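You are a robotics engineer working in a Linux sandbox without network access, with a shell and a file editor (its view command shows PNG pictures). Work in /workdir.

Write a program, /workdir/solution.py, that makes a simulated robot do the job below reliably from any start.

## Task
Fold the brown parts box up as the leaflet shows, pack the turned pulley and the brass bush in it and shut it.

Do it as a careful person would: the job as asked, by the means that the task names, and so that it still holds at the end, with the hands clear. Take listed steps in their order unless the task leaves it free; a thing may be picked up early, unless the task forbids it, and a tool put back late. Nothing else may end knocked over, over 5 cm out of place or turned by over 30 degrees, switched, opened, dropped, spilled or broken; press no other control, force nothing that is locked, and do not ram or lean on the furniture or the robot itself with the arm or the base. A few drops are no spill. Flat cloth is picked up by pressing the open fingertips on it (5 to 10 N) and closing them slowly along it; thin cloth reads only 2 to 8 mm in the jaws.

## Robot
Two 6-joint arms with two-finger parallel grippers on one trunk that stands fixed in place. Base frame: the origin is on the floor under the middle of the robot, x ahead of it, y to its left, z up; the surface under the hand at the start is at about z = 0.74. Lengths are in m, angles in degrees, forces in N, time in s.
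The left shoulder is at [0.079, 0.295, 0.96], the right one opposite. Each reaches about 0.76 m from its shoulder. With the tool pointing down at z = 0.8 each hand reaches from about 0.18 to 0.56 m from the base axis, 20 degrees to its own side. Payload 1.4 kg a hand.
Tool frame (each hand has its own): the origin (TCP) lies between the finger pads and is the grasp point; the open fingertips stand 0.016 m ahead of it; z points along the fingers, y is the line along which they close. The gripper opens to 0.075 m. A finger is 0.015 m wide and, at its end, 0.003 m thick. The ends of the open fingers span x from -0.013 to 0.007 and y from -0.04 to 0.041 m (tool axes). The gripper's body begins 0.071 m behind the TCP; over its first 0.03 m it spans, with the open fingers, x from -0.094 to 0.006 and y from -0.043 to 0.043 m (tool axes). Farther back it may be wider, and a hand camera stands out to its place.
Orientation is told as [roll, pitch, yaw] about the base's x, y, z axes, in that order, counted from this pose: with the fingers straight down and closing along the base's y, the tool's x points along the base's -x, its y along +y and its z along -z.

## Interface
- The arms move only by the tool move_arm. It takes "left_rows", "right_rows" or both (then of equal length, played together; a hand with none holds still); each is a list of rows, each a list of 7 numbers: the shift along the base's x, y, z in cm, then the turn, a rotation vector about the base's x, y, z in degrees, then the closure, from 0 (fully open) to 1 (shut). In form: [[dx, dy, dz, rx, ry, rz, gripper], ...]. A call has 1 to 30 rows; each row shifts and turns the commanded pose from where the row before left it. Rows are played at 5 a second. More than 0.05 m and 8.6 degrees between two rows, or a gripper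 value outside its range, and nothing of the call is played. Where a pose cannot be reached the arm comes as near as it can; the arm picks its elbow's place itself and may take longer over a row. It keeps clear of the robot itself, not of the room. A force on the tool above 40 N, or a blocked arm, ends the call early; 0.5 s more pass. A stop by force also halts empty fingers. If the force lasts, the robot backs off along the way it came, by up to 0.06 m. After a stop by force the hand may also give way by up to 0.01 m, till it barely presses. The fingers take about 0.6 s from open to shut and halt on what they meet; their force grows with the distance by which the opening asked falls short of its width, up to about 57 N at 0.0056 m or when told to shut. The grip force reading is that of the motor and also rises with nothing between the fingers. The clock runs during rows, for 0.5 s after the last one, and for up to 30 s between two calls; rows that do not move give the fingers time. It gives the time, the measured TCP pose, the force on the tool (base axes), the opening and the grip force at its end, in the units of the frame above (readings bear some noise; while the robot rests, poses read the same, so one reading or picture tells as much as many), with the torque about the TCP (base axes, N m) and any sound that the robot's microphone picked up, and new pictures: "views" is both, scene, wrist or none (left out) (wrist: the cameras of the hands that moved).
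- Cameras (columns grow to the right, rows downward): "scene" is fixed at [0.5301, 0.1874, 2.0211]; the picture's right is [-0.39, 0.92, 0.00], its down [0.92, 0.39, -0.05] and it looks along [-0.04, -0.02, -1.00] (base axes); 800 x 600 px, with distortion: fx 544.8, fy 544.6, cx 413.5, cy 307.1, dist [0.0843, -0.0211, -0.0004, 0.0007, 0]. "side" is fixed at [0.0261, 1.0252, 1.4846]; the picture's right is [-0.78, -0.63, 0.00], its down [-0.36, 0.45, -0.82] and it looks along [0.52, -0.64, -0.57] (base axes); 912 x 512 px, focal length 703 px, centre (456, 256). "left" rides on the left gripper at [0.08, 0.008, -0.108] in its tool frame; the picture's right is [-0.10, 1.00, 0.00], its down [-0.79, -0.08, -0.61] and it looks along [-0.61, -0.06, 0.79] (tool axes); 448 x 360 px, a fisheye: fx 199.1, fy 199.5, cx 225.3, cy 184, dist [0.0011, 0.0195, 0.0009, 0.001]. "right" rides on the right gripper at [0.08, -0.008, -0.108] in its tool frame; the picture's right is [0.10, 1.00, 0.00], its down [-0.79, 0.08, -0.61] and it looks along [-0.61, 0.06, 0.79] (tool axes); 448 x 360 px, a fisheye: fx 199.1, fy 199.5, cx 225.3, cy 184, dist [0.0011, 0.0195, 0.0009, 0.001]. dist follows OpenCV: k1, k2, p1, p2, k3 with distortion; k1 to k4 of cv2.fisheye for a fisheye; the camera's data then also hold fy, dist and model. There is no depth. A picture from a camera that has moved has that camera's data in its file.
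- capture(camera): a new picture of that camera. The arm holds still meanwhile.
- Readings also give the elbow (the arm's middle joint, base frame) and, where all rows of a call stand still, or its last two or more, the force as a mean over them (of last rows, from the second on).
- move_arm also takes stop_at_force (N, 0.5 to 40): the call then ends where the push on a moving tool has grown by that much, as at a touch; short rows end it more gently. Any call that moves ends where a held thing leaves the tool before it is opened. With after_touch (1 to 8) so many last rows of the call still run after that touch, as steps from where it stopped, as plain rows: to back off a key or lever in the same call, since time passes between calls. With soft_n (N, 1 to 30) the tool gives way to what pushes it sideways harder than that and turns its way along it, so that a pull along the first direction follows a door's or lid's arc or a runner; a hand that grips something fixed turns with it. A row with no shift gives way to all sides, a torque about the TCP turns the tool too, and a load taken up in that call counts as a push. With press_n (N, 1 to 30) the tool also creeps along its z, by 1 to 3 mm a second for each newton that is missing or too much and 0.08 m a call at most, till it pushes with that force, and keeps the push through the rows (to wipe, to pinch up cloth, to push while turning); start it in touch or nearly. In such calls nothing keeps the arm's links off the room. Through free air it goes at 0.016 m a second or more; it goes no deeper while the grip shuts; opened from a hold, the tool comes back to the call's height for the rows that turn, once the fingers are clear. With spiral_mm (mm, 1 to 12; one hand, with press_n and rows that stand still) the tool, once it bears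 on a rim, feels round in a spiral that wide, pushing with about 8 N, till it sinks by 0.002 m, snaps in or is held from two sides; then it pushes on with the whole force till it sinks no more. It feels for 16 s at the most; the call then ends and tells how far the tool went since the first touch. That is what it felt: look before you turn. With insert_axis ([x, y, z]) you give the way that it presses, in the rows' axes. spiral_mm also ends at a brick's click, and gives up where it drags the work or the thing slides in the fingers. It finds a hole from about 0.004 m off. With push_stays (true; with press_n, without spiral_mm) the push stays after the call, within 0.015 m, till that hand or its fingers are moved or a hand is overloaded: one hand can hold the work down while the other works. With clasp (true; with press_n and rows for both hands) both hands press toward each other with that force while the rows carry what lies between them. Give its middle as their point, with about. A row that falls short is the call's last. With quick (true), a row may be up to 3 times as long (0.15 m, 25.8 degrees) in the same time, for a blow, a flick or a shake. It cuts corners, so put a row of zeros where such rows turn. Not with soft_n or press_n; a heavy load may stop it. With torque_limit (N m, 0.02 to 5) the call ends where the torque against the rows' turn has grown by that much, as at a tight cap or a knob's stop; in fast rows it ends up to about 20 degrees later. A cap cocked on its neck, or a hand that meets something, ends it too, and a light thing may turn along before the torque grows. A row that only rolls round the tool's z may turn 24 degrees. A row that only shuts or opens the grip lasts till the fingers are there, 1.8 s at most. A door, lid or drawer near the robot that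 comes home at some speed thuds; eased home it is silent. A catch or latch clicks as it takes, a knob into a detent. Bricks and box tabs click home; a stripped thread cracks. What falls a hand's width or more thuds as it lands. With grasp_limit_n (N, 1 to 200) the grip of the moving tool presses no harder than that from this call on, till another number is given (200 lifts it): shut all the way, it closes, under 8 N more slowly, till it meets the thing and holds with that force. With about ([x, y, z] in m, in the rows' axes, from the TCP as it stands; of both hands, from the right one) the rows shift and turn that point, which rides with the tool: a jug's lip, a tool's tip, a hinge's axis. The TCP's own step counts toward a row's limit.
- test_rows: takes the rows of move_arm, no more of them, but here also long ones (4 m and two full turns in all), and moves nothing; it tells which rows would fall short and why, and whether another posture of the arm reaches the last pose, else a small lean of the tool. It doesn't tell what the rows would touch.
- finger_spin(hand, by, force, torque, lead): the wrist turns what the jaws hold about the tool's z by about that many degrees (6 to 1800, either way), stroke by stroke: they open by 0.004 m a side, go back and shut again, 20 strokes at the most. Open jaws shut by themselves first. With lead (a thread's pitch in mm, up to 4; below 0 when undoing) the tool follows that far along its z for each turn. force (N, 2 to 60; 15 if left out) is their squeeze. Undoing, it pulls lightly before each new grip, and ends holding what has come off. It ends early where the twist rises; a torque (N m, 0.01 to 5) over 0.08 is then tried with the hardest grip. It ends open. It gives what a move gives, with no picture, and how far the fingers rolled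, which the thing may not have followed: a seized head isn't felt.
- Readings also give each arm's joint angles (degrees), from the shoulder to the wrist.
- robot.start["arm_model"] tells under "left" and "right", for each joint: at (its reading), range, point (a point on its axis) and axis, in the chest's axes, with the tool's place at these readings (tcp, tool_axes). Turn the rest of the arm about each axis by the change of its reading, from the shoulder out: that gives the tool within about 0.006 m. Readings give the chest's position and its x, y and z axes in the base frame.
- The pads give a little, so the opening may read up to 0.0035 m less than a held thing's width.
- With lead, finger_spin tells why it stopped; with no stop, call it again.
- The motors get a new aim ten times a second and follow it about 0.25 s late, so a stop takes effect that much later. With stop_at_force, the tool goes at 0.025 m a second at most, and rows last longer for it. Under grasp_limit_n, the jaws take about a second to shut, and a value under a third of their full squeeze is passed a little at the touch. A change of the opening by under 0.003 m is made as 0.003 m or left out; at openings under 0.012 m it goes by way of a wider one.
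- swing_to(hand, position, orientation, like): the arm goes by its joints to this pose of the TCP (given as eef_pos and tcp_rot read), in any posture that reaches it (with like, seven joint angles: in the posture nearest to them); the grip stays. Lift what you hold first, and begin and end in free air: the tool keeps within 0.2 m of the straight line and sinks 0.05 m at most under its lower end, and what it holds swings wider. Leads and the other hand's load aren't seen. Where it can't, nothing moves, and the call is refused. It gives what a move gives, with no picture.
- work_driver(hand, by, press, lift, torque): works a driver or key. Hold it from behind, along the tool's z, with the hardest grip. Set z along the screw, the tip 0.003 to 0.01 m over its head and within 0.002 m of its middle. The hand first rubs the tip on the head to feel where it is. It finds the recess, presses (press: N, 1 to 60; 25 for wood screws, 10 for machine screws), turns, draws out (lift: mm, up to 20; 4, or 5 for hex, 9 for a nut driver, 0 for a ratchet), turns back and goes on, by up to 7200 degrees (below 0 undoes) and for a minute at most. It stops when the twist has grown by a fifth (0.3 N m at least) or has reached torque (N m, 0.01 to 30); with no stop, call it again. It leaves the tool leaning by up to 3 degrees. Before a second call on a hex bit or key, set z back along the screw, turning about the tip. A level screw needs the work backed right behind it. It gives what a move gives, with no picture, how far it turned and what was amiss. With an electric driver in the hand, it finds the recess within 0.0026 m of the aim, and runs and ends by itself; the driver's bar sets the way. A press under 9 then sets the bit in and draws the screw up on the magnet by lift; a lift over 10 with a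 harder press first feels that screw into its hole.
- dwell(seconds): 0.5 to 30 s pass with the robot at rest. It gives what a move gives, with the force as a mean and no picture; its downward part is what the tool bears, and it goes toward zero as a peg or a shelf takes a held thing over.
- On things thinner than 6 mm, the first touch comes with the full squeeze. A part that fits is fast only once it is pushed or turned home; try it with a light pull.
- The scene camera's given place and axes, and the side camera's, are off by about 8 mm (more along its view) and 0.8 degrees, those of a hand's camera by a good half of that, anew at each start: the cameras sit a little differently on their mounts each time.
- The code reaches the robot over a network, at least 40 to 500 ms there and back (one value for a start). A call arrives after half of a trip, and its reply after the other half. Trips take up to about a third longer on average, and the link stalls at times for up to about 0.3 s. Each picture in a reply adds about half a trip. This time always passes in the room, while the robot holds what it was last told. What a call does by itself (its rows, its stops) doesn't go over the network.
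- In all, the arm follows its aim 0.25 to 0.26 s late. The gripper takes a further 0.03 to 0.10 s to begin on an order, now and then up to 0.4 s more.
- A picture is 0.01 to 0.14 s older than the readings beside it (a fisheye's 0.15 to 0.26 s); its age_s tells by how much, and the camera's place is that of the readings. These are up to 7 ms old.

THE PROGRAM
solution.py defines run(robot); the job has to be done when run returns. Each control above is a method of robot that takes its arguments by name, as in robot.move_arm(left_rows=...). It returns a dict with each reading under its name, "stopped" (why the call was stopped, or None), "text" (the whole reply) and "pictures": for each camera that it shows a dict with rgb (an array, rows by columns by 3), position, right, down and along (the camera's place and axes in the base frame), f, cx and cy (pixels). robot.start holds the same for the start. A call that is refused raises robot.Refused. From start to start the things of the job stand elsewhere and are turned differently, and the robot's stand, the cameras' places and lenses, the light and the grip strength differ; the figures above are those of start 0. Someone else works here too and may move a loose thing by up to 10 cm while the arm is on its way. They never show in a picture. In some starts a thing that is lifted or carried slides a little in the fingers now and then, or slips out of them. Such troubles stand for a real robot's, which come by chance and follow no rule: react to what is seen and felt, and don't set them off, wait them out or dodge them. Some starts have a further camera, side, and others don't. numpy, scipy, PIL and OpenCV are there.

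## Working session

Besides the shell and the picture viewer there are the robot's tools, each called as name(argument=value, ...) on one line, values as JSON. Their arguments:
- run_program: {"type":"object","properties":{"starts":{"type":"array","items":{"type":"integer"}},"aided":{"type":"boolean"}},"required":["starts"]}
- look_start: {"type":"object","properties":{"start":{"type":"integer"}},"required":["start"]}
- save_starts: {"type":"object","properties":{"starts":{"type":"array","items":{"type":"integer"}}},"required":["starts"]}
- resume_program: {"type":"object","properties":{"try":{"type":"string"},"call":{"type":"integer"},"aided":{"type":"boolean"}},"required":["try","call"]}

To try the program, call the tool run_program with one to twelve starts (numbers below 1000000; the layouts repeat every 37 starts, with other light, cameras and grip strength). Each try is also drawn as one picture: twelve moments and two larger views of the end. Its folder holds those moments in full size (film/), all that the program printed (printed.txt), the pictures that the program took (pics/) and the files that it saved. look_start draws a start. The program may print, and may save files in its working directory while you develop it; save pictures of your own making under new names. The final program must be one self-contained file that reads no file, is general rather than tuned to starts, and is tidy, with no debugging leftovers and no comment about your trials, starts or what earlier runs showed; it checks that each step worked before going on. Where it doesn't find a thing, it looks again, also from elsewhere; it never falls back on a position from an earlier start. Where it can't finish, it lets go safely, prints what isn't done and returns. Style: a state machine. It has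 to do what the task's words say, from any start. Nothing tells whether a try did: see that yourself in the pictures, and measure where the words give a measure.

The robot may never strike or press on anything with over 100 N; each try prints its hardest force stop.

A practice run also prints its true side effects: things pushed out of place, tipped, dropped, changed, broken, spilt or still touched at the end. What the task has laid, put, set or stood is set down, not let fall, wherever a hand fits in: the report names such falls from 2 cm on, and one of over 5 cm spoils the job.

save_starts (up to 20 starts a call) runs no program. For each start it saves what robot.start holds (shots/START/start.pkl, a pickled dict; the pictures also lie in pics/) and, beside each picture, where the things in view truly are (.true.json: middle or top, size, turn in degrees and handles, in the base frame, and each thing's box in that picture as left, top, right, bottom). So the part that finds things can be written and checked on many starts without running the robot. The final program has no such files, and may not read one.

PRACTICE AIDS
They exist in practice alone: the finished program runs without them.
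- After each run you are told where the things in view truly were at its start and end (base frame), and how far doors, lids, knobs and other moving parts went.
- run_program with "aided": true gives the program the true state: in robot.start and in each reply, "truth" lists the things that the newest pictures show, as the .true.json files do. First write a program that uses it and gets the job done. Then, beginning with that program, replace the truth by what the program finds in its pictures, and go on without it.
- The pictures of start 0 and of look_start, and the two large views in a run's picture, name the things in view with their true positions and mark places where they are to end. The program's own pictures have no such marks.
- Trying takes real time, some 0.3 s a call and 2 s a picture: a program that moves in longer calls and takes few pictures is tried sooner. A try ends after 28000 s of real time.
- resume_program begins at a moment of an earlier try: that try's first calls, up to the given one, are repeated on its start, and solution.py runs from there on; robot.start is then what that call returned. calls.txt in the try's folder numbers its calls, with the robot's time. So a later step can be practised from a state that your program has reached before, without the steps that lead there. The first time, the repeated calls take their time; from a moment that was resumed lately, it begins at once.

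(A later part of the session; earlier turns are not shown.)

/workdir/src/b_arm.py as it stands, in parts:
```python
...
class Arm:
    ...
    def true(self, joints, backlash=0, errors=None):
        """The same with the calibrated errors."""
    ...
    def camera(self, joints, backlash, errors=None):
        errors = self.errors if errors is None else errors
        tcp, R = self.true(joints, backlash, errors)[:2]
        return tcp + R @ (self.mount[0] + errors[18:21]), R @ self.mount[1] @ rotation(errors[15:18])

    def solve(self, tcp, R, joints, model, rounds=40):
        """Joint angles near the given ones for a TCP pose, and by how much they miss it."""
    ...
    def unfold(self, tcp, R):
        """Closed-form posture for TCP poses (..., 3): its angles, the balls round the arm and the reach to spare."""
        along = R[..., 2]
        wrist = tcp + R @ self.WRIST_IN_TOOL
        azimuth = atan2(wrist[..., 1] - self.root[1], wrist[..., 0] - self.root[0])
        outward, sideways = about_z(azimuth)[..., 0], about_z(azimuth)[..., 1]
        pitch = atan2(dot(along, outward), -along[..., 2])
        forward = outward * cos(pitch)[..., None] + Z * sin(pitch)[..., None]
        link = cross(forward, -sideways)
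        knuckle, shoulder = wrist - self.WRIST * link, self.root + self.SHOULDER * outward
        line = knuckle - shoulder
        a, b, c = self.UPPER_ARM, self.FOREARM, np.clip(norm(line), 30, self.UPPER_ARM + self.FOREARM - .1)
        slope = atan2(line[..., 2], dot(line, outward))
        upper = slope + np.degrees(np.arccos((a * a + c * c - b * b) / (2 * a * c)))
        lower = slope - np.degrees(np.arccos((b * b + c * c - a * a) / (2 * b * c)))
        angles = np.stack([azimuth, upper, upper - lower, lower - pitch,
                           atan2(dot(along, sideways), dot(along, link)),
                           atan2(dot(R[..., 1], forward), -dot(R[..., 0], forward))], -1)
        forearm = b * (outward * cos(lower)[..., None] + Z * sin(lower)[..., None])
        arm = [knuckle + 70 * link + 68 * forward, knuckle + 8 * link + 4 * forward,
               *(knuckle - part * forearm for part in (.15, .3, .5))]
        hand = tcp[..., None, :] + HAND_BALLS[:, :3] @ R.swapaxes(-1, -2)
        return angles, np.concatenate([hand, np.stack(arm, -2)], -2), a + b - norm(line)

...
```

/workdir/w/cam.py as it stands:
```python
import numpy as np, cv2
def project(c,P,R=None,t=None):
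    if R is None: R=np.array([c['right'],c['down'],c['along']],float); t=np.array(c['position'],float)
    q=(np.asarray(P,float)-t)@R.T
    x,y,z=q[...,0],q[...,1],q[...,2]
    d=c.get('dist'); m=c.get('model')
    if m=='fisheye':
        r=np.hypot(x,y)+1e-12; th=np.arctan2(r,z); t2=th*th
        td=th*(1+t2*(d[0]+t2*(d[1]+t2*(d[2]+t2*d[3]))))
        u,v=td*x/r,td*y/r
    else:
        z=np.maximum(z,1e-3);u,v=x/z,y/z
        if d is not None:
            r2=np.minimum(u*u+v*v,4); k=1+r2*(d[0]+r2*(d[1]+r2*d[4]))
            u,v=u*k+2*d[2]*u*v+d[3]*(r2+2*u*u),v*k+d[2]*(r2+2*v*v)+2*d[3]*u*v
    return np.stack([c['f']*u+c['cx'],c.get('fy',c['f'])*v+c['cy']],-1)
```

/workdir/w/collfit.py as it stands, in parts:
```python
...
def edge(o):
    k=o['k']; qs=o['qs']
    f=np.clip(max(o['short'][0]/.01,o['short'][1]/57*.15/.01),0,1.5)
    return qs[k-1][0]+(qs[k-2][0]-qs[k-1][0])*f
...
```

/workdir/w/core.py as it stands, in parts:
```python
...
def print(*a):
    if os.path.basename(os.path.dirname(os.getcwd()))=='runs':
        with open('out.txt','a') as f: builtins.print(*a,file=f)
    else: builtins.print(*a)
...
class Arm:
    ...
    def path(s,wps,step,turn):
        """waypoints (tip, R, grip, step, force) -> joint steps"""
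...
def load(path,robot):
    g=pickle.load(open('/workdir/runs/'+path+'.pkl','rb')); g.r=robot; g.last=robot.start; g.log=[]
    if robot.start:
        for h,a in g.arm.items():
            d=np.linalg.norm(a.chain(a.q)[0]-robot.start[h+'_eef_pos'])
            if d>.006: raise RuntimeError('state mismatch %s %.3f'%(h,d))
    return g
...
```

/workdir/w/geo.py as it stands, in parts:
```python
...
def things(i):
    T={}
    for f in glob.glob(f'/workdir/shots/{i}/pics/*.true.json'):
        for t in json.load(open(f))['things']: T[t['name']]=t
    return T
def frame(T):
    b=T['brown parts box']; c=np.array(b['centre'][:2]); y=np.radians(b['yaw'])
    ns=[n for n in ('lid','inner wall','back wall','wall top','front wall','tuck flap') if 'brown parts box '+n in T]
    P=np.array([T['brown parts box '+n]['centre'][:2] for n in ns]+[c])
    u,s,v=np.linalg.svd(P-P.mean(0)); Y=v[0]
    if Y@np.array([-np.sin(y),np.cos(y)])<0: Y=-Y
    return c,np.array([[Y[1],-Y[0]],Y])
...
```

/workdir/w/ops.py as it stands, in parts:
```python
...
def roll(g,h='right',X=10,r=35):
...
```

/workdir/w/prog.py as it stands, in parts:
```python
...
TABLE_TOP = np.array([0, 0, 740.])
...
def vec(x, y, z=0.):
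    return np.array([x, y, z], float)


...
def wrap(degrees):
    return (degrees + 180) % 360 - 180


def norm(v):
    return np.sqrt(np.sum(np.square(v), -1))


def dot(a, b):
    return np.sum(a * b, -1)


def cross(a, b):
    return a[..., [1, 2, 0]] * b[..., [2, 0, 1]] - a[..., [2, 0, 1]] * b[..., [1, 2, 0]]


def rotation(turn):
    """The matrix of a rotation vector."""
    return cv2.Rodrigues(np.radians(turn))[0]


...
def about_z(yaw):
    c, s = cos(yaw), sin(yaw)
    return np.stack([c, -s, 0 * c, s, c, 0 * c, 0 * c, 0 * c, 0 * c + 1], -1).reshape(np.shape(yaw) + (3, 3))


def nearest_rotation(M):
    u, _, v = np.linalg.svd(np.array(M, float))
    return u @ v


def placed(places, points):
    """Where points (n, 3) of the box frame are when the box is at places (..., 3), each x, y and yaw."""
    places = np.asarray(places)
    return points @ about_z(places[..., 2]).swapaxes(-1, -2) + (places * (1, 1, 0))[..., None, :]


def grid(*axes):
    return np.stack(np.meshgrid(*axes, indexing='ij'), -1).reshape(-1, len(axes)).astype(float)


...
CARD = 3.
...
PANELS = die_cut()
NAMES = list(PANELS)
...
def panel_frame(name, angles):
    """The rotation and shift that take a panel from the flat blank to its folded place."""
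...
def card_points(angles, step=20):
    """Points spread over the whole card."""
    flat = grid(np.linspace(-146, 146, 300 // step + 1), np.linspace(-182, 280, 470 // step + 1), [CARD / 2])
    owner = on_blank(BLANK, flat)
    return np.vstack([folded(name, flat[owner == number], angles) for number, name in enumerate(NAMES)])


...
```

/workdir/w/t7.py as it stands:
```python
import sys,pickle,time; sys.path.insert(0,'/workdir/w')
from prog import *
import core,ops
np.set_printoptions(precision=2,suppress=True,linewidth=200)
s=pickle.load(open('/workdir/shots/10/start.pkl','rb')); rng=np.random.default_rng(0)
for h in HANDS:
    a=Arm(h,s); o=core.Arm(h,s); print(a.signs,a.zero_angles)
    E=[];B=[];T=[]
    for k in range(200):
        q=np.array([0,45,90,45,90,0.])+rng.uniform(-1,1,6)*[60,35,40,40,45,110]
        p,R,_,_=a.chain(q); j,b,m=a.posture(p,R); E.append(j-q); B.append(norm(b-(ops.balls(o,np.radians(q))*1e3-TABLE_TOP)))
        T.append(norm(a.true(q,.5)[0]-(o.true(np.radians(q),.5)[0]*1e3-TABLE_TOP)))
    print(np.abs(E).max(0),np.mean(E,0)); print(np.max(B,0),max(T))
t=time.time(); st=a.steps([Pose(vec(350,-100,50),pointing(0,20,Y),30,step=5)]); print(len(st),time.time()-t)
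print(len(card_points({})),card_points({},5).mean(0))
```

View /workdir/start0/pics/000_side.png

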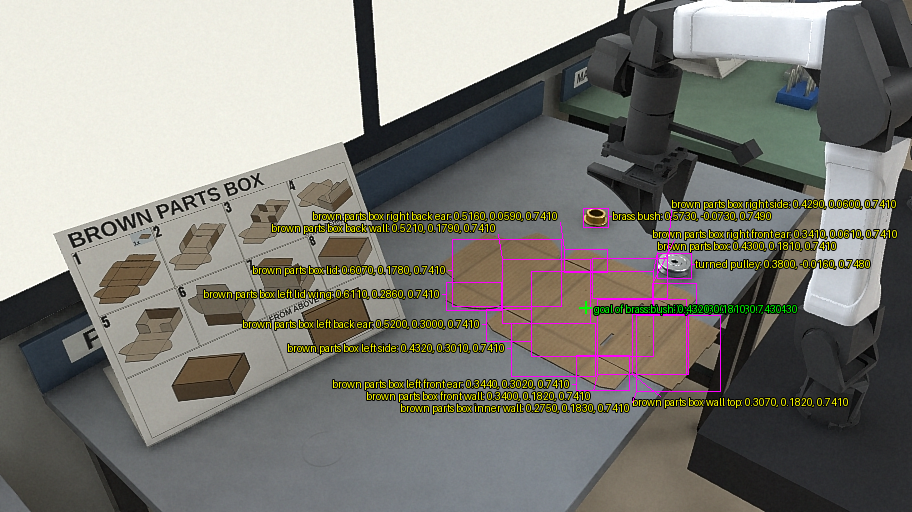

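```bash
cd /workdir && cat w/top.py; ls pics | head -50; python3 - <<'E'
import sys; sys.path.insert(0,'w')
from geo import *
for i in range(37):
    T=things(i); b=T['brown parts box']; l=T.get('leaflet'); 
    f=lambda n:(np.round(np.array(T[n]['centre'][:2])*1e3).astype(int).tolist() if n in T else None)
    print(i,f('brown parts box'),b['yaw'],'P',f('turned pulley'),'B',f('brass bush'),'L',f('leaflet'),l and l['yaw'],[n for n in T if not n.startswith('brown') and n not in('leaflet','turned pulley','brass bush')])
E
```

```text
import pickle,numpy as np,cv2,sys
sys.path.insert(0,'w')
from cam import project
res=0.004
xs=np.arange(1.0,-0.0,-res); ys=np.arange(0.95,-0.65,-res)
X,Y=np.meshgrid(xs,ys,indexing='ij'); P=np.stack([X,Y,X*0+0.74],-1)
ims=[]
for i in range(37):
    s=pickle.load(open(f'shots/{i}/start.pkl','rb')); c=s['pictures']['scene']
    uv=project(c,P).astype(np.float32)
    im=cv2.remap(c['rgb'][...,::-1].copy(),uv[...,0],uv[...,1],cv2.INTER_LINEAR)
    px=lambda x,y:(int((0.95-y)/res),int((1.0-x)/res))
    for x in (0.2,0.4,0.6): cv2.line(im,px(x,1),px(x,-1),(0,255,255),1)
    cv2.line(im,px(0,0),px(1,0),(0,255,255),1)
    for y in (.3,-.3): cv2.circle(im,px(0.06,y),int(0.49/res),(0,0,255),1)
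    cv2.putText(im,str(i),(5,25),0,0.9,(0,0,255),2); ims.append(im)
ims+=[ims[0]*0]*3
for k in range(2): cv2.imwrite(f'w/top{k}.png',np.vstack([np.hstack(ims[k*20+r*5:k*20+r*5+5]) for r in range(4)]))
0 [430, 181] -91.0 P [380, -16] B [573, -73] L None None []
1 [419, 79] -121.0 P [302, -200] B [331, -103] L None None []
2 [345, 261] 23.0 P [274, -133] B [373, 22] L None None []
3 [392, 66] -69.0 P [317, -143] B [520, -128] L None None []
4 [409, 167] -130.0 P [367, -119] B [269, -33] L None None []
5 [424, 133] -138.0 P [353, -94] B [314, -290] L [626, 488] -104.0 []
6 [427, 20] -116.0 P [374, -161] B [284, -160] L None None []
7 [441, 125] -125.0 P [348, -205] B [485, -154] L None None []
8 [451, 142] -121.0 P [265, -180] B [368, -83] L None None []
9 [305, 63] -118.0 P [337, -215] B [198, -162] L None None []
10 [341, 69] -101.0 P [417, -137] B [460, -230] L None None []
11 [454, 127] -170.0 P [592, -205] B [383, -175] L None None []
12 [457, 135] -114.0 P [329, -44] B [440, -135] L None None []
13 [301, 71] -72.0 P [217, -124] B [335, -186] L None None []
14 [275, 247] -31.0 P [331, -37] B [403, 58] L None None []
15 [368, 219] -152.0 P [362, -155] B [475, -172] L None None []
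16 [441, 134] -162.0 P [385, -191] B [486, -216] L None None []
17 [434, 60] -83.0 P [326, -145] B [472, -188] L [652, 522] -108.0 []
18 [385, 255] -164.0 P [253, -77] B [377, -155] L None None []
19 [298, 168] -112.0 P [277, -172] B [293, -33] L None None []
20 [438, 103] -78.0 P [287, -131] B [555, -190] L None None []
21 [474, 291] -133.0 P [282, 94] B [407, -105] L None None []
22 [510, 127] 21.0 P [388, -257] B [432, -122] L None None []
23 [489, 135] -160.0 P [270, -162] B [367, -254] L None None []
24 [299, 181] -106.0 P [186, -29] B [392, -62] L None None []
25 [471, 198] -85.0 P [283, 55] B [397, -66] L None None []
26 [443, 202] -175.0 P [343, -65] B [540, -121] L None None []
27 [274, 163] -95.0 P [409, -234] B [380, -61] L None None []
28 [474, 204] 49.0 P [290, -90] B [258, 99] L None None []
29 [380, -40] -109.0 P [439, -313] B [318, -257] L [524, 401] -104.0 []
30 [464, 66] 56.0 P [321, -117] B [229, -40] L None None []
31 [417, 142] 76.0 P [574, -65] B [435, -119] L None None []
32 [348, 81] -154.0 P [266, -115] B [244, -220] L None None []
33 [395, 280] -104.0 P [448, -17] B [287, 11] L None None []
34 [468, 214] 114.0 P [583, -33] B [368, -65] L None None []
35 [384, 216] 42.0 P [222, -9] B [395, -88] L None None []
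36 [387, 68] 68.0 P [420, -154] B [281, -181] L None None []
```

```bash
cd /workdir && ls w/*.png | head -30; python3 w/top.py
```

```text
w/blank0.png
w/leaf0.png
w/m.png
w/scenes0.png
w/scenes1.png
w/scenes2.png
w/scenes3.png
w/top0.png
w/top1.png
```

View /workdir/w/top0.png

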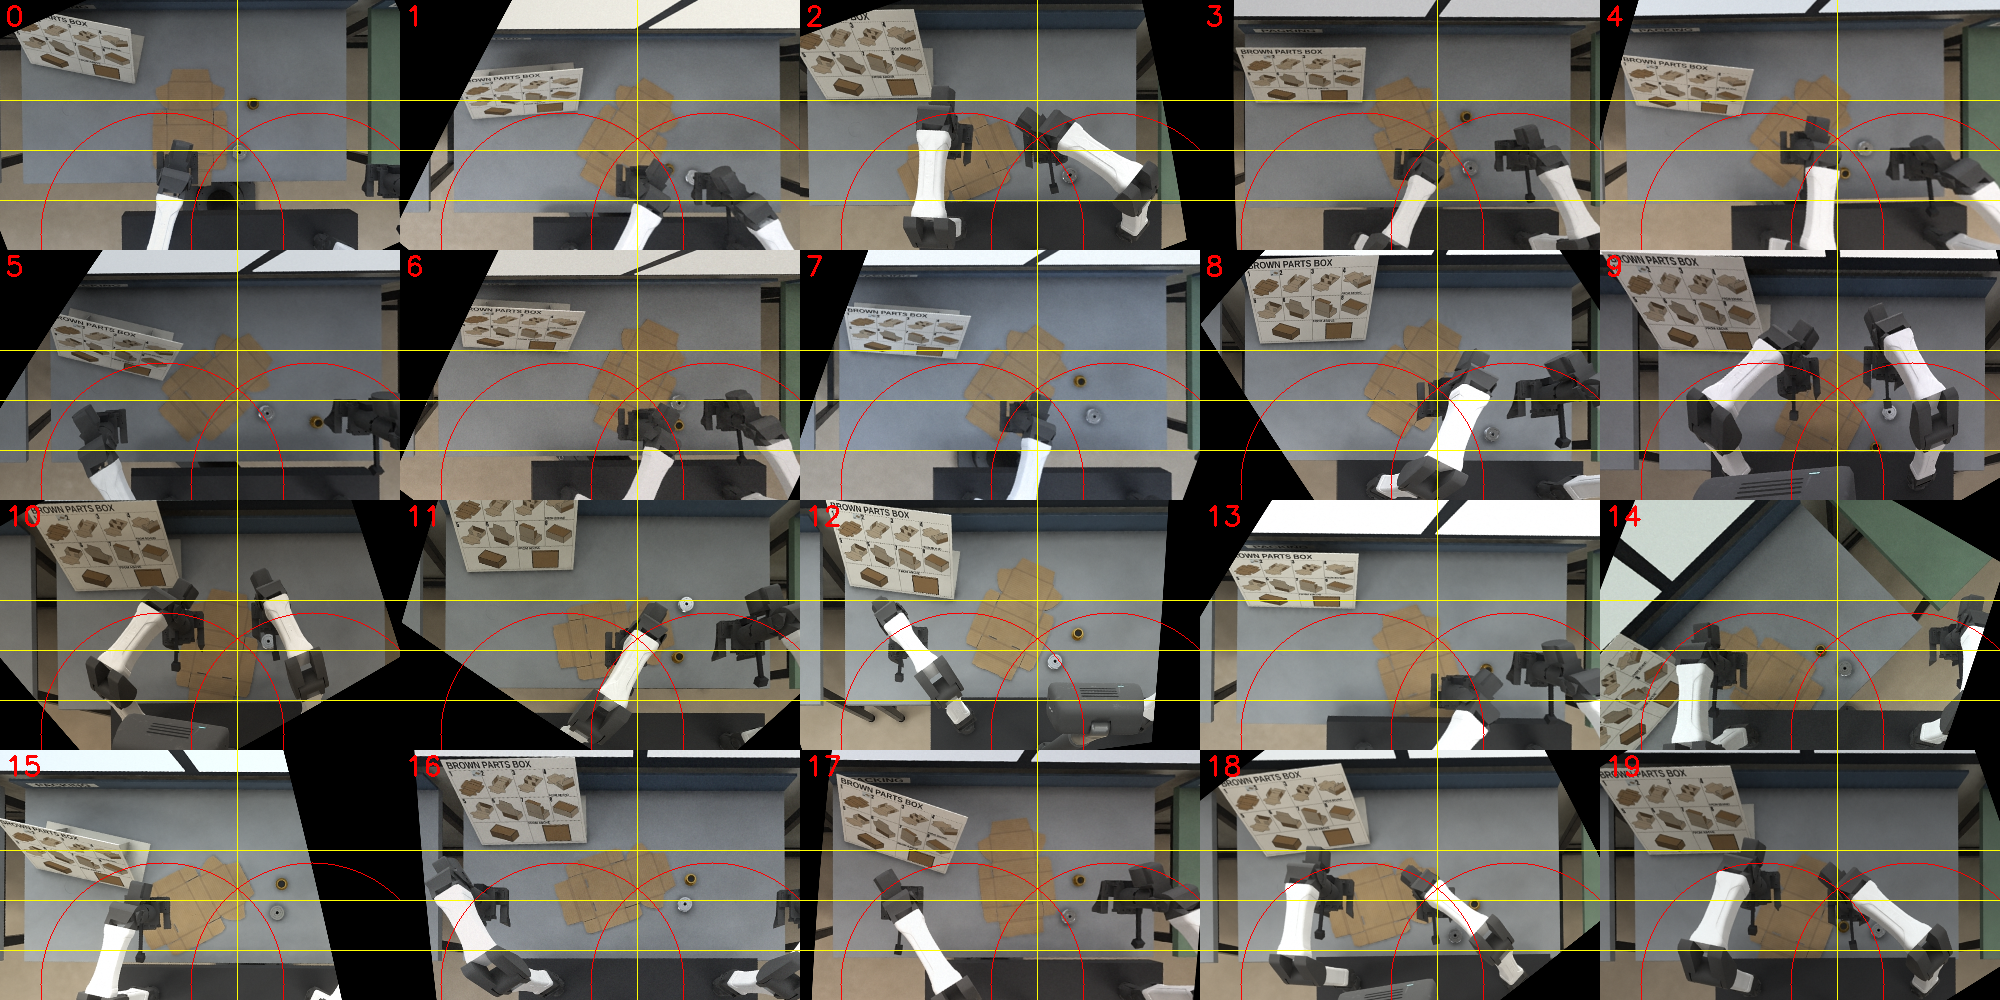

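View /workdir/w/top1.png

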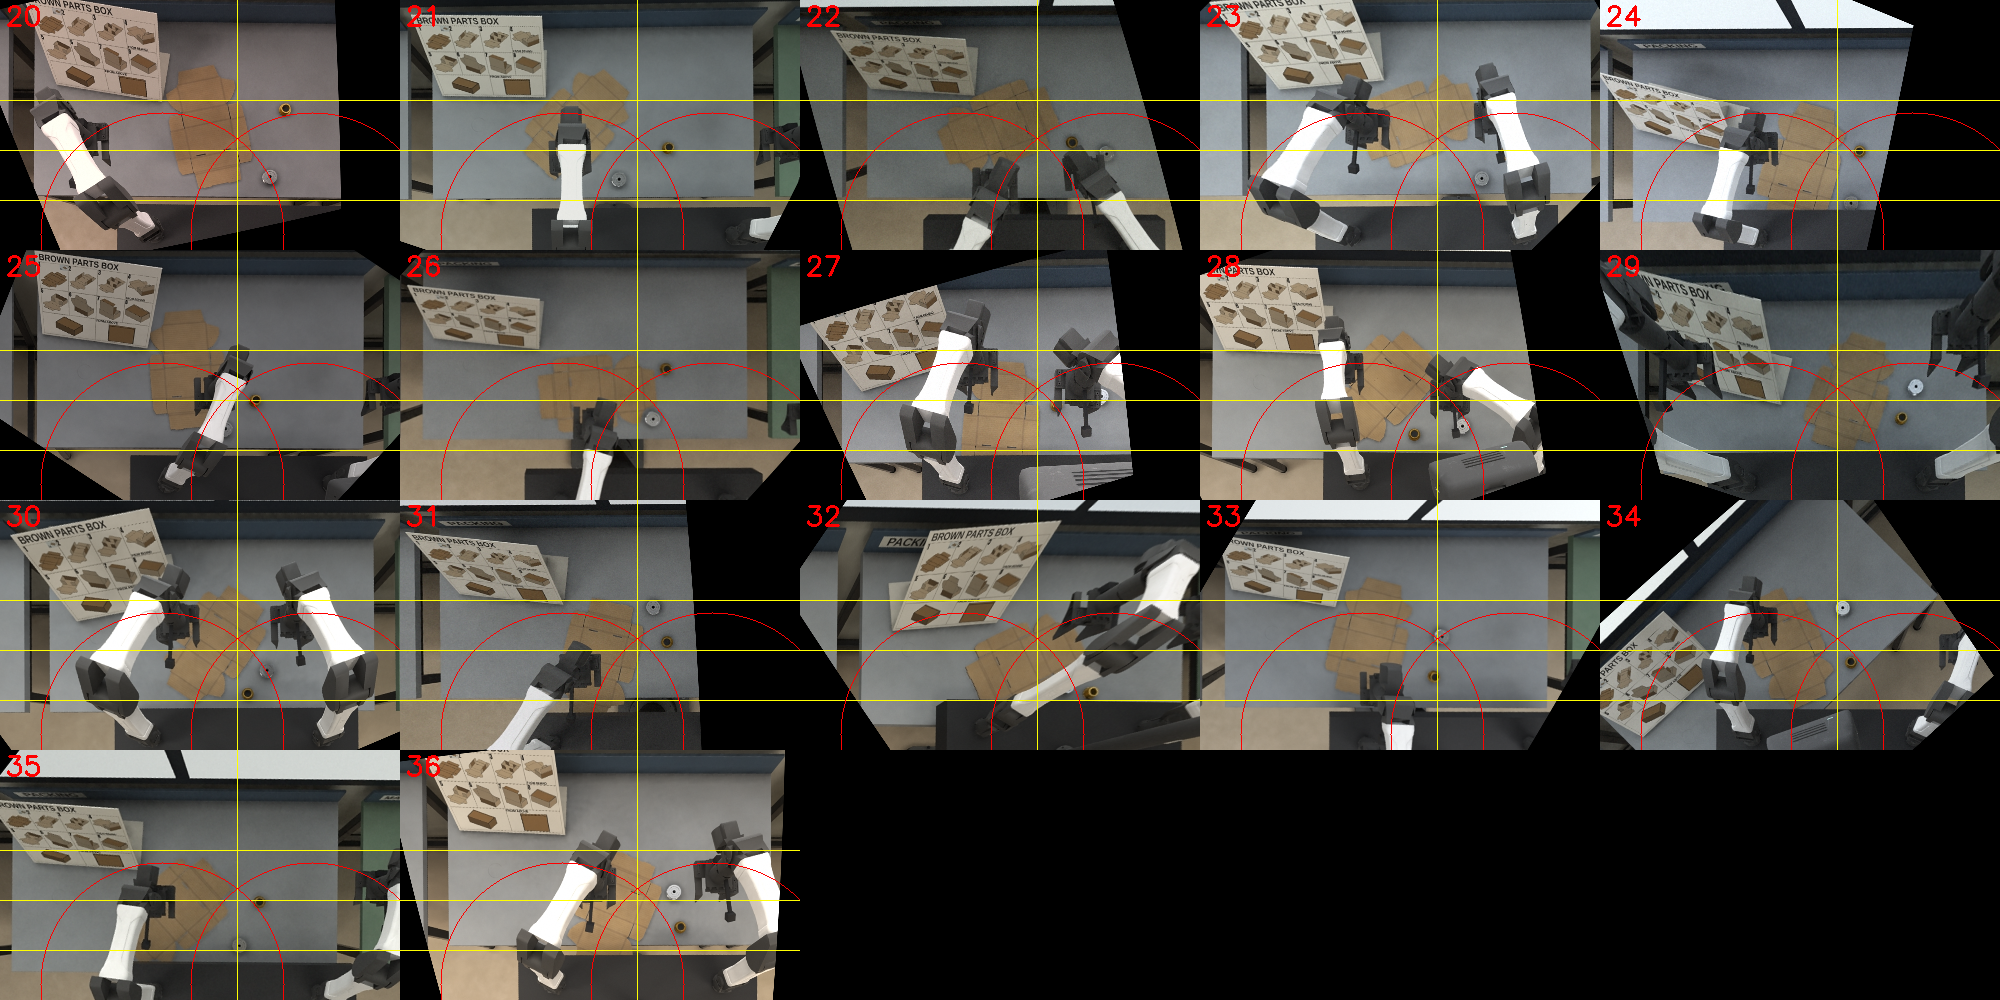

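```bash
cd /workdir && ls runs/*/pics | grep -v json | awk '/:/{d=$0} /png/{c[d]++} END{for(k in c) printf "%s %d; ", k, c[k]}' | tr -d '\n' | sed 's/runs\///g; s/_start//g; s/\/pics://g'; echo; ls runs/057_start10/pics runs/037_start10/pics runs/005_start10/pics | head -70 | tr '\n' ' '; python3 - <<'E'
import cv2,glob,numpy as np
fs=[sorted(glob.glob('runs/057_start10/pics/*right.png'))[-1],sorted(glob.glob('runs/037_start10/pics/*right.png'))[-2],'shots/5/pics/'+sorted(__import__('os').listdir('shots/5/pics'))[0],]
print(fs)
fs=fs[:2]+[glob.glob('shots/2/pics/*right.png')[0],glob.glob('shots/29/pics/*left.png')[0]]
im=[cv2.resize(cv2.imread(f),None,fx=1.6,fy=1.6,interpolation=cv2.INTER_CUBIC) for f in fs]
cv2.imwrite('w/m.png',np.vstack([np.hstack(im[:2]),np.hstack(im[2:])]))
E
```

```text
00710 5; 00810 4; 02510 1; 02010 1; 03610 3; 02610 1; 02110 1; 01110 3; 05310 1; 02710 4; 01710 1; 01210 1; 0060 10; 05410 1; 01810 4; 01310 1; 05510 1; 04010 1; 01910 1; 00910 3; 00410 94; 00510 41; 0030 19; 03710 3; 03210 3; 03810 1; 02810 1; 02310 4; 03910 1; 01410 2; 05610 1; 05110 1; 01510 2; 01010 2; 05710 3; 05210 1; 01610 2; 
runs/005_start10/pics: 000_left.json 000_left.png 000_right.json 000_right.png 000_scene.json 000_scene.png 000_side.json 000_side.png 003_left.json 003_left.png 005_left.json 005_left.png 006_left.json 006_left.png 008_left.json 008_left.png 009_left.json 009_left.png 011_left.json 011_left.png 012_left.json 012_left.png 014_left.json 014_left.png 017_right.json 017_right.png 018_right.json 018_right.png 020_right.json 020_right.png 021_right.json 021_right.png 023_right.json 023_right.png 024_right.json 024_right.png 026_right.json 026_right.png 027_right.json 027_right.png 033_right.json 033_right.png 034_left.json 034_left.png 037_right.json 037_right.png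 038_left.json 038_left.png 040_right.json 040_right.png 041_left.json 041_left.png 044_right.json 044_right.png 045_left.json 045_left.png 047_right.json 047_right.png 048_left.json 048_left.png 051_right.json 051_right.png 052_left.json 052_left.png 054_right.json 054_right.png 055_left.json 055_left.png 057_right.json ['runs/057_start10/pics/479_right.png', 'runs/037_start10/pics/238_right.png', 'shots/5/pics/000_left.json']
```

View /workdir/w/m.png

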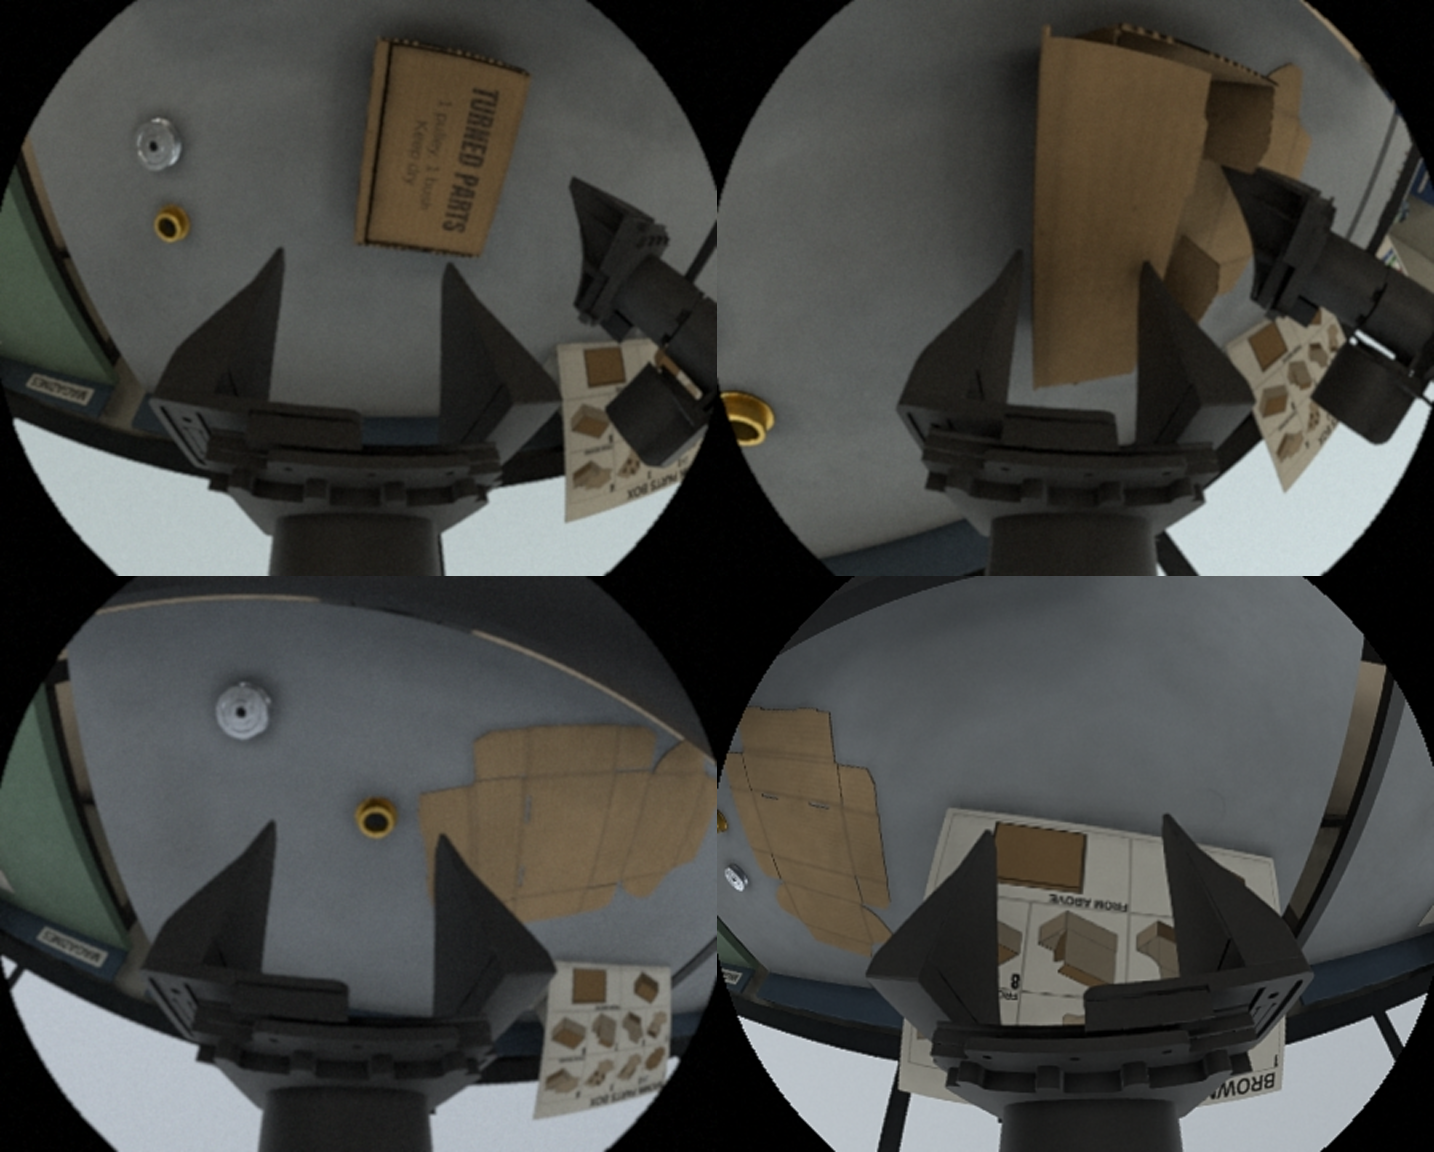

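```bash
cd /workdir && sed -i 's/knuckle + 70 \* link + 68 \* forward/knuckle + 95 * link + 22 * forward/' src/b_arm.py && cat > src/c_view.py <<'E'
# ---------------------------------------------------------------- pictures

class View:
    """A picture, balanced so that the table top is grey of brightness 1, and where it was taken from."""

    BROWN, DARK = .125, .55

    def __init__(self, picture, camera=None):
        self.lens = picture
        self.fisheye = picture.get('model') == 'fisheye'
        self.camera = camera or (np.array(picture['position']) * 1e3 - TABLE_TOP,
                                 nearest_rotation([picture[axis] for axis in ('right', 'down', 'along')]).T)
        self.rgb = picture['rgb'].astype(np.float32)
        self.rgb /= self.table_colour()
        self.light = self.rgb.mean(2)
        self.chroma = chroma(self.rgb)
        self.brown = (self.chroma > self.BROWN) & (self.light > .2)
        self.votes = np.where(self.brown, 1, np.where(self.light > self.DARK, -1, 0)).astype(np.float32)

    def table_colour(self):
        pixels = self.project(grid(np.arange(200, 720, 8), np.arange(-380, 560, 8), [0]))
        colours = sample(self.rgb, pixels)
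        beyond_fingers = pixels[:, 1] < self.lens['cy'] - 25 if self.fisheye else True
        lit = colours.mean(1) > 25
        colours = colours[lit & beyond_fingers if np.sum(lit & beyond_fingers) > 200 else lit]
        if len(colours) < 30:
            return np.full(3, 110, np.float32)
        colours = colours[chroma(colours) < np.percentile(chroma(colours), 15) + .05]
        level = np.log(colours.mean(1))
        steps = np.linspace(*np.percentile(level, [30, 95]), 20)
        usual = steps[np.argmax((abs(level - steps[:, None]) < .15).sum(1))]
        return np.median(colours[abs(level - usual) < .15], 0)

    def project(self, points, camera=None):
        position, R = camera or self.camera
        x, y, z = np.moveaxis((points - position) @ R, -1, 0)
        k = self.lens.get('dist')
        if self.fisheye:
            r = np.hypot(x, y) + 1e-9
            angle = np.arctan2(r, z)
            a2 = angle * angle
            scale = angle * (1 + a2 * (k[0] + a2 * (k[1] + a2 * (k[2] + a2 * k[3])))) / r
            u, v = x * scale, y * scale
        else:
            u, v = x / np.maximum(z, 1), y / np.maximum(z, 1)
            if k is not None:
                r2 = np.minimum(u * u + v * v, 1.5)
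                scale = 1 + r2 * (k[0] + r2 * (k[1] + r2 * k[4]))
                u, v = (u * scale + 2 * k[2] * u * v + k[3] * (r2 + 2 * u * u),
                        v * scale + 2 * k[3] * u * v + k[2] * (r2 + 2 * v * v))
        f = self.lens['f']
        return np.clip(np.stack([f * u + self.lens['cx'], self.lens.get('fy', f) * v + self.lens['cy']], -1), -3e3, 3e3)


def chroma(rgb):
    return (rgb[..., 0] - rgb[..., 2]) / (rgb.sum(-1) + .05)


def sample(image, pixels):
    """What an image holds at these pixels; 0 outside it."""
    flat = pixels.reshape(-1, 2).astype(np.float32)
    padded = np.pad(flat, ((0, -len(flat) % 1024), (0, 0))).reshape(-1, 1024, 2)
    values = cv2.remap(image, padded, None, cv2.INTER_LINEAR).reshape((-1,) + image.shape[2:])
    return values[:len(flat)].reshape(pixels.shape[:-1] + image.shape[2:])


# ---------------------------------------------------------------- finding the box in a picture

def rim_of_blank():
    """Points along the outline of each panel, with the outward direction (none at corners) and the panel."""
    rows = []
    for number, panel in enumerate(PANELS.values()):
        following = np.roll(panel.outline, -1, 0)
        sense = np.sign(np.sum(panel.outline[:, 0] * following[:, 1] - panel.outline[:, 1] * following[:, 0]))
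        for a, b in zip(panel.outline, following):
            out = cross(vec(*(b - a)), Z) * sense / norm(b - a)
            count = max(1, round(norm(b - a) / 5))
            rows += [[*(a + (b - a) * k / count), CARD / 2, *(out * (k > 0)), number] for k in range(count)]
    rows = np.array(rows)
    return rows[:, :3], rows[:, 3:6], rows[:, 6].astype(int)


RIM, RIM_OUT, RIM_PANEL = rim_of_blank()


class Outline:
    """How the box looks from a camera given in the box frame."""

    def __init__(self, view, camera, angles):
        frames = [panel_frame(name, angles) for name in NAMES]
        R, shift = (np.array(part)[RIM_PANEL] for part in zip(*frames))
        middle, self.face = dot(R, RIM[:, None]) + shift, R[..., 2]
        self.points = middle + self.face * np.sign(dot(camera[0] - middle, self.face))[:, None] * CARD / 2
        self.out = dot(R, RIM_OUT[:, None])
        self.view, self.camera = view, camera
        self.pixels = view.project(self.points, camera)

    def shadow(self):
        """The pixels that the card covers."""
        mask = np.zeros(self.view.light.shape, np.uint8)
        for number in range(len(NAMES)):
            cv2.fillPoly(mask, [np.rint(self.pixels[RIM_PANEL == number] * 16).astype(np.int32)], 255, shift=4)
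        return mask

    def contour(self):
        """Which points lie on the card's outer contour, and the contour's normals in the picture."""
        along = self.view.project(self.points + cross(self.out, self.face), self.camera) - self.pixels
        normal = along[:, ::-1] * (1, -1) / (norm(along)[:, None] + 1e-9)
        outward = dot(self.view.project(self.points + self.out, self.camera) - self.pixels, normal)
        normal *= np.sign(outward)[:, None]
        beyond = sample(self.shadow(), self.pixels[:, None] + normal[:, None] * np.array([[1.6], [3], [6]]))
        return (abs(outward) > .12) & (beyond.max(1) < 128), normal

    def support(self):
        return float(self.view.votes[self.shadow() > 0].sum())

    def conflict(self):
        """The share of the covered pixels that show something other than card."""
        votes = self.view.votes[cv2.erode(self.shadow(), np.ones((3, 3))) > 0]
        return np.sum(votes < 0) / (np.sum(votes != 0) + 1)


def in_box_frame(place, camera):
    R = about_z(place[2])
    return (camera[0] - vec(*place[:2])) @ R, R.T @ camera[1]


def match_places(view, places, guess, angles):
    """How well the picture agrees with the box being at each of these places."""
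    outline = Outline(view, in_box_frame(guess, view.camera), angles)
    ring = (outline.points + 14 * outline.out)[outline.contour()[0]][::3]
    card = card_points(angles, 28)
    points, wanted = np.vstack([card, ring]), np.r_[np.ones(len(card)), -np.ones(len(ring))].astype(np.float32)
    scores = []
    for some in np.array_split(places, len(places) // 2000 + 1):
        votes = sample(view.votes, view.project(placed(some, points))) * wanted
        scores.append(np.where(votes < 0, 2.5 * votes, votes).sum(1))
    return np.concatenate(scores) / len(points)


def find_edges(view, pixels, normal, reach):
    """Where the brown ends along each normal, within reach, and whether that is a clear edge."""
    offsets = np.arange(-reach - 4, reach + 4.1, .5)
    beside = normal[:, None, None, ::-1] * (1, -1) * np.array([[-1.5], [0], [1.5]])
    colours = sample(view.rgb, pixels[:, None, None] + offsets[:, None, None] * normal[:, None, None] + beside).mean(2)
    light, warmth, brown = colours.mean(2), colours[..., 0] - colours[..., 2], chroma(colours) > view.BROWN

    def at(profile, shift):
        return profile[:, 8 + shift:len(offsets) - 8 + shift]

    inner = at(light, -5)
    drop = (at(warmth, -2) - at(warmth, 2)) / (inner + .05)
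    drop *= at(brown, -4) & at(brown, -7) & ~at(brown, 8) & (at(light, 8) > .45) & (inner > .2)
    best = np.argmax(drop, 1)
    rows, peak = np.arange(len(best)), np.clip(best, 1, drop.shape[1] - 2)
    before, top, after = drop[rows, peak - 1], drop[rows, peak], drop[rows, peak + 1]
    finer = np.clip((before - after) / np.minimum(before + after - 2 * top, -1e-6), -1, 1) / 4
    return offsets[8 + peak] + finer, (top > .15) & (best == peak)


Fit = namedtuple('Fit', 'change spread angles matched conflict')


def fit_edges(view, camera, camera_spread, angles, doubts, reaches):
    """Corrects the camera's pose in the box frame and the doubted hinge angles till the edges match."""
    def outline_at(x):
        return Outline(view, (camera[0] + x[:3], camera[1] @ rotation(x[3:6])), angles_at(x))

    def angles_at(x):
        return {**angles, **{name: angles.get(name, 0) + change for name, change in zip(doubts, x[6:])}}

    x = np.zeros(6 + len(doubts))
    prior = np.diag(np.r_[np.zeros(6), [doubt ** -2. for doubt in doubts.values()]])
    prior[:6, :6] = np.linalg.inv(camera_spread)
    for reach in reaches:
        outline = outline_at(x)
        usable, normal = outline.contour()
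        miss, clear = find_edges(view, outline.pixels, normal, reach)
        used = usable & clear
        if used.sum() < 25:
            return Fit(x[:6], camera_spread, angles, 0, 1)
        miss = miss[used]
        J = np.stack([dot(outline_at(x + nudge).pixels - outline.pixels, normal)[used] / .05
                      for nudge in .05 * np.eye(len(x))], 1)
        change = np.zeros(len(x))
        for _ in range(6):
            left = miss - J @ change
            scale = max(.5, 1.5 * np.median(abs(left)))
            weighted = J.T / (4 * (scale ** 2 + left ** 2))
            information = weighted @ J + prior
            change = np.linalg.solve(information, weighted @ miss - prior @ x)
        x = x + change
    return Fit(x[:6], np.linalg.inv(information), angles_at(x), int(np.sum(abs(left) < 1)), outline_at(x).conflict())


E
./build; python3 w/t7.py | sed -n '2,3p'; cat > w/t8.py <<'E'
import sys,pickle,time; sys.path.insert(0,'/workdir/w')
from prog import *
import geo
np.set_printoptions(precision=1,suppress=True,linewidth=200)
ims=[]
for i in range(37):
    s=pickle.load(open(f'/workdir/shots/{i}/start.pkl','rb')); T=geo.things(i); b=T['brown parts box']; true=np.r_[np.array(b['centre'][:2])*1e3,b['yaw']]
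    t=time.time(); V={k:View(p) for k,p in s['pictures'].items() if k!='side'}
    P=grid(np.arange(220,600,20),np.arange(-200,400,20),np.arange(-180,180,8))
    sc={k:match_places(v,P,vec(400,100,-90),{}) for k,v in V.items()}
    best=P[np.argmax(sum(np.maximum(x,-.2) for x in sc.values()))]
    d=lambda p:np.r_[p[:2]-true[:2],wrap(p[2]-true[2])].round().astype(int).tolist()
    print(i,d(best),*[(k[0],d(P[np.argmax(x)]),round(float(x.max()),2)) for k,x in sc.items()],round(time.time()-t,1))
E
python3 w/t8.py | tr -d "',"
```

```text
[0.12 0.21 0.44 0.23 0.11 0.15] [ 0.01 -0.08  0.16 -0.05 -0.    0.01]
[ 0.    0.    0.    0.    0.    0.    0.    0.    0.    0.    0.    0.    0.    0.   51.16  0.75  0.73  0.68  0.63] 0.005581594967922964
0 [10 19 -1] (s [10 19 -1] 0.55) (r [10 19 -1] 0.71) (l [-10 -1 -1] 0.61) 2.3
1 [1 1 -3] (s [1 1 -3] 0.65) (r [1 -19 -3] 0.62) (l [1 1 -3] 0.61) 2.2
2 [15 -1 5] (s [-85 -41 -115] 0.2) (r [-5 79 -11] 0.58) (l [-5 -1 5] 0.69) 2.2
3 [8 -6 1] (s [8 14 1] 0.41) (r [8 -6 -7] 0.63) (l [8 -6 1] 0.62) 2.4
4 [11 13 -2] (s [31 13 -2] 0.36) (r [11 33 -2] 0.61) (l [11 -7 -2] 0.66) 2.3
5 [-4 -13 -2] (s [-4 -13 -2] 0.87) (r [-24 -33 -2] 0.5) (l [-24 -13 -2] 0.69) 2.3
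6 [13 0 0] (s [13 0 0] 0.69) (r [13 20 0] 0.62) (l [13 -20 0] 0.78) 2.3
7 [-1 -5 1] (s [-21 -5 1] 0.64) (r [19 -5 -7] 0.6) (l [-1 -5 1] 0.66) 2.3
8 [9 -22 -3] (s [-11 -22 -3] 0.6) (r [9 -22 -3] 0.55) (l [9 -2 -3] 0.72) 1.8
9 [-5 17 -6] (s [15 17 2] 0.58) (r [-25 17 2] 0.64) (l [-25 -3 -6] 0.57) 1.9
10 [-1 -9 1] (s [19 11 1] 0.61) (r [-1 -29 1] 0.59) (l [-1 -9 1] 0.79) 2.0
11 [6 33 -2] (s [-14 13 -2] 0.17) (r [6 33 -2] 0.68) (l [6 -7 -2] 0.63) 2.3
12 [23 -15 -2] (s [23 -15 -2] 0.77) (r [-57 -15 -2] 0.28) (l [3 45 -2] 0.42) 2.4
13 [-1 -11 4] (s [-21 9 -4] 0.57) (r [-21 -11 4] 0.61) (l [-1 9 4] 0.6) 2.1
14 [5 -7 -5] (s [5 13 3] 0.52) (r [5 -7 -5] 0.31) (l [5 -7 -5] 0.55) 2.1
15 [-8 1 -4] (s [-8 1 -4] 0.71) (r [-48 21 4] 0.58) (l [12 1 -4] 0.7) 2.3
16 [-1 6 -2] (s [-1 6 -2] 0.75) (r [-1 26 -2] 0.69) (l [39 -54 -178] 0.5) 2.1
17 [6 0 -1] (s [6 20 -1] 0.72) (r [-14 0 -1] 0.44) (l [6 -20 -1] 0.61) 1.9
18 [15 5 0] (s [-5 5 0] 0.34) (r [-5 65 0] 0.48) (l [15 5 0] 0.68) 2.2
19 [2 12 4] (s [2 12 4] 0.56) (r [22 12 4] 0.52) (l [2 12 -4] 0.61) 2.1
20 [2 17 2] (s [2 -3 2] 0.74) (r [-38 -23 -22] 0.22) (l [2 37 -6] 0.5) 2.5
21 [26 -11 1] (s [6 -11 1] 0.18) (r [46 -11 1] 0.75) (l [26 -11 1] 0.59) 2.5
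22 [10 -7 -1] (s [10 -7 -1] 0.71) (r [30 13 -9] 0.39) (l [-10 -27 -1] 0.61) 2.5
23 [11 -15 4] (s [11 -15 4] 0.65) (r [31 25 -4] 0.43) (l [-9 5 4] 0.62) 2.1
24 [1 -41 -2] (s [1 -21 -2] 0.64) (r [-39 -41 -2] 0.44) (l [1 -41 -2] 0.69) 2.1
25 [9 2 1] (s [9 2 1] 0.56) (r [49 2 1] 0.54) (l [9 -18 1] 0.71) 2.2
26 [-23 -2 3] (s [-23 18 3] 0.6) (r [-3 -122 139] 0.25) (l [-23 -2 3] 0.69) 2.4
27 [-14 -3 3] (s [-14 -23 3] 0.53) (r [-14 -43 3] 0.48) (l [-14 -3 3] 0.66) 2.2
28 [6 -4 3] (s [6 -4 3] 0.56) (r [6 -4 3] 0.57) (l [-14 -4 -5] 0.62) 2.4
29 [-20 0 1] (s [0 0 1] 0.73) (r [-20 0 -7] 0.58) (l [-40 0 1] 0.75) 2.4
30 [-4 14 4] (s [-4 -6 -4] 0.63) (r [16 14 4] 0.61) (l [-24 -6 -4] 0.59) 2.4
31 [-97 38 -176] (s [3 -2 0] 0.44) (r [-97 58 176] 0.22) (l [-17 18 0] 0.6) 2.2
32 [-8 -1 -2] (s [-28 19 -2] 0.46) (r [-8 -1 -2] 0.68) (l [-8 -21 6] 0.76) 2.2
33 [5 20 -4] (s [5 20 -4] 0.63) (r [5 20 -4] 0.6) (l [-15 20 -4] 0.57) 2.2
34 [-8 -14 -6] (s [-28 6 2] 0.54) (r [-48 -54 -14] 0.42) (l [-8 26 2] 0.67) 2.0
35 [-4 4 2] (s [-4 -16 2] 0.4) (r [-144 -76 -134] 0.19) (l [-4 4 2] 0.72) 2.1
36 [13 -8 0] (s [13 12 0] 0.52) (r [33 -8 0] 0.62) (l [13 -28 0] 0.65) 2.2
```

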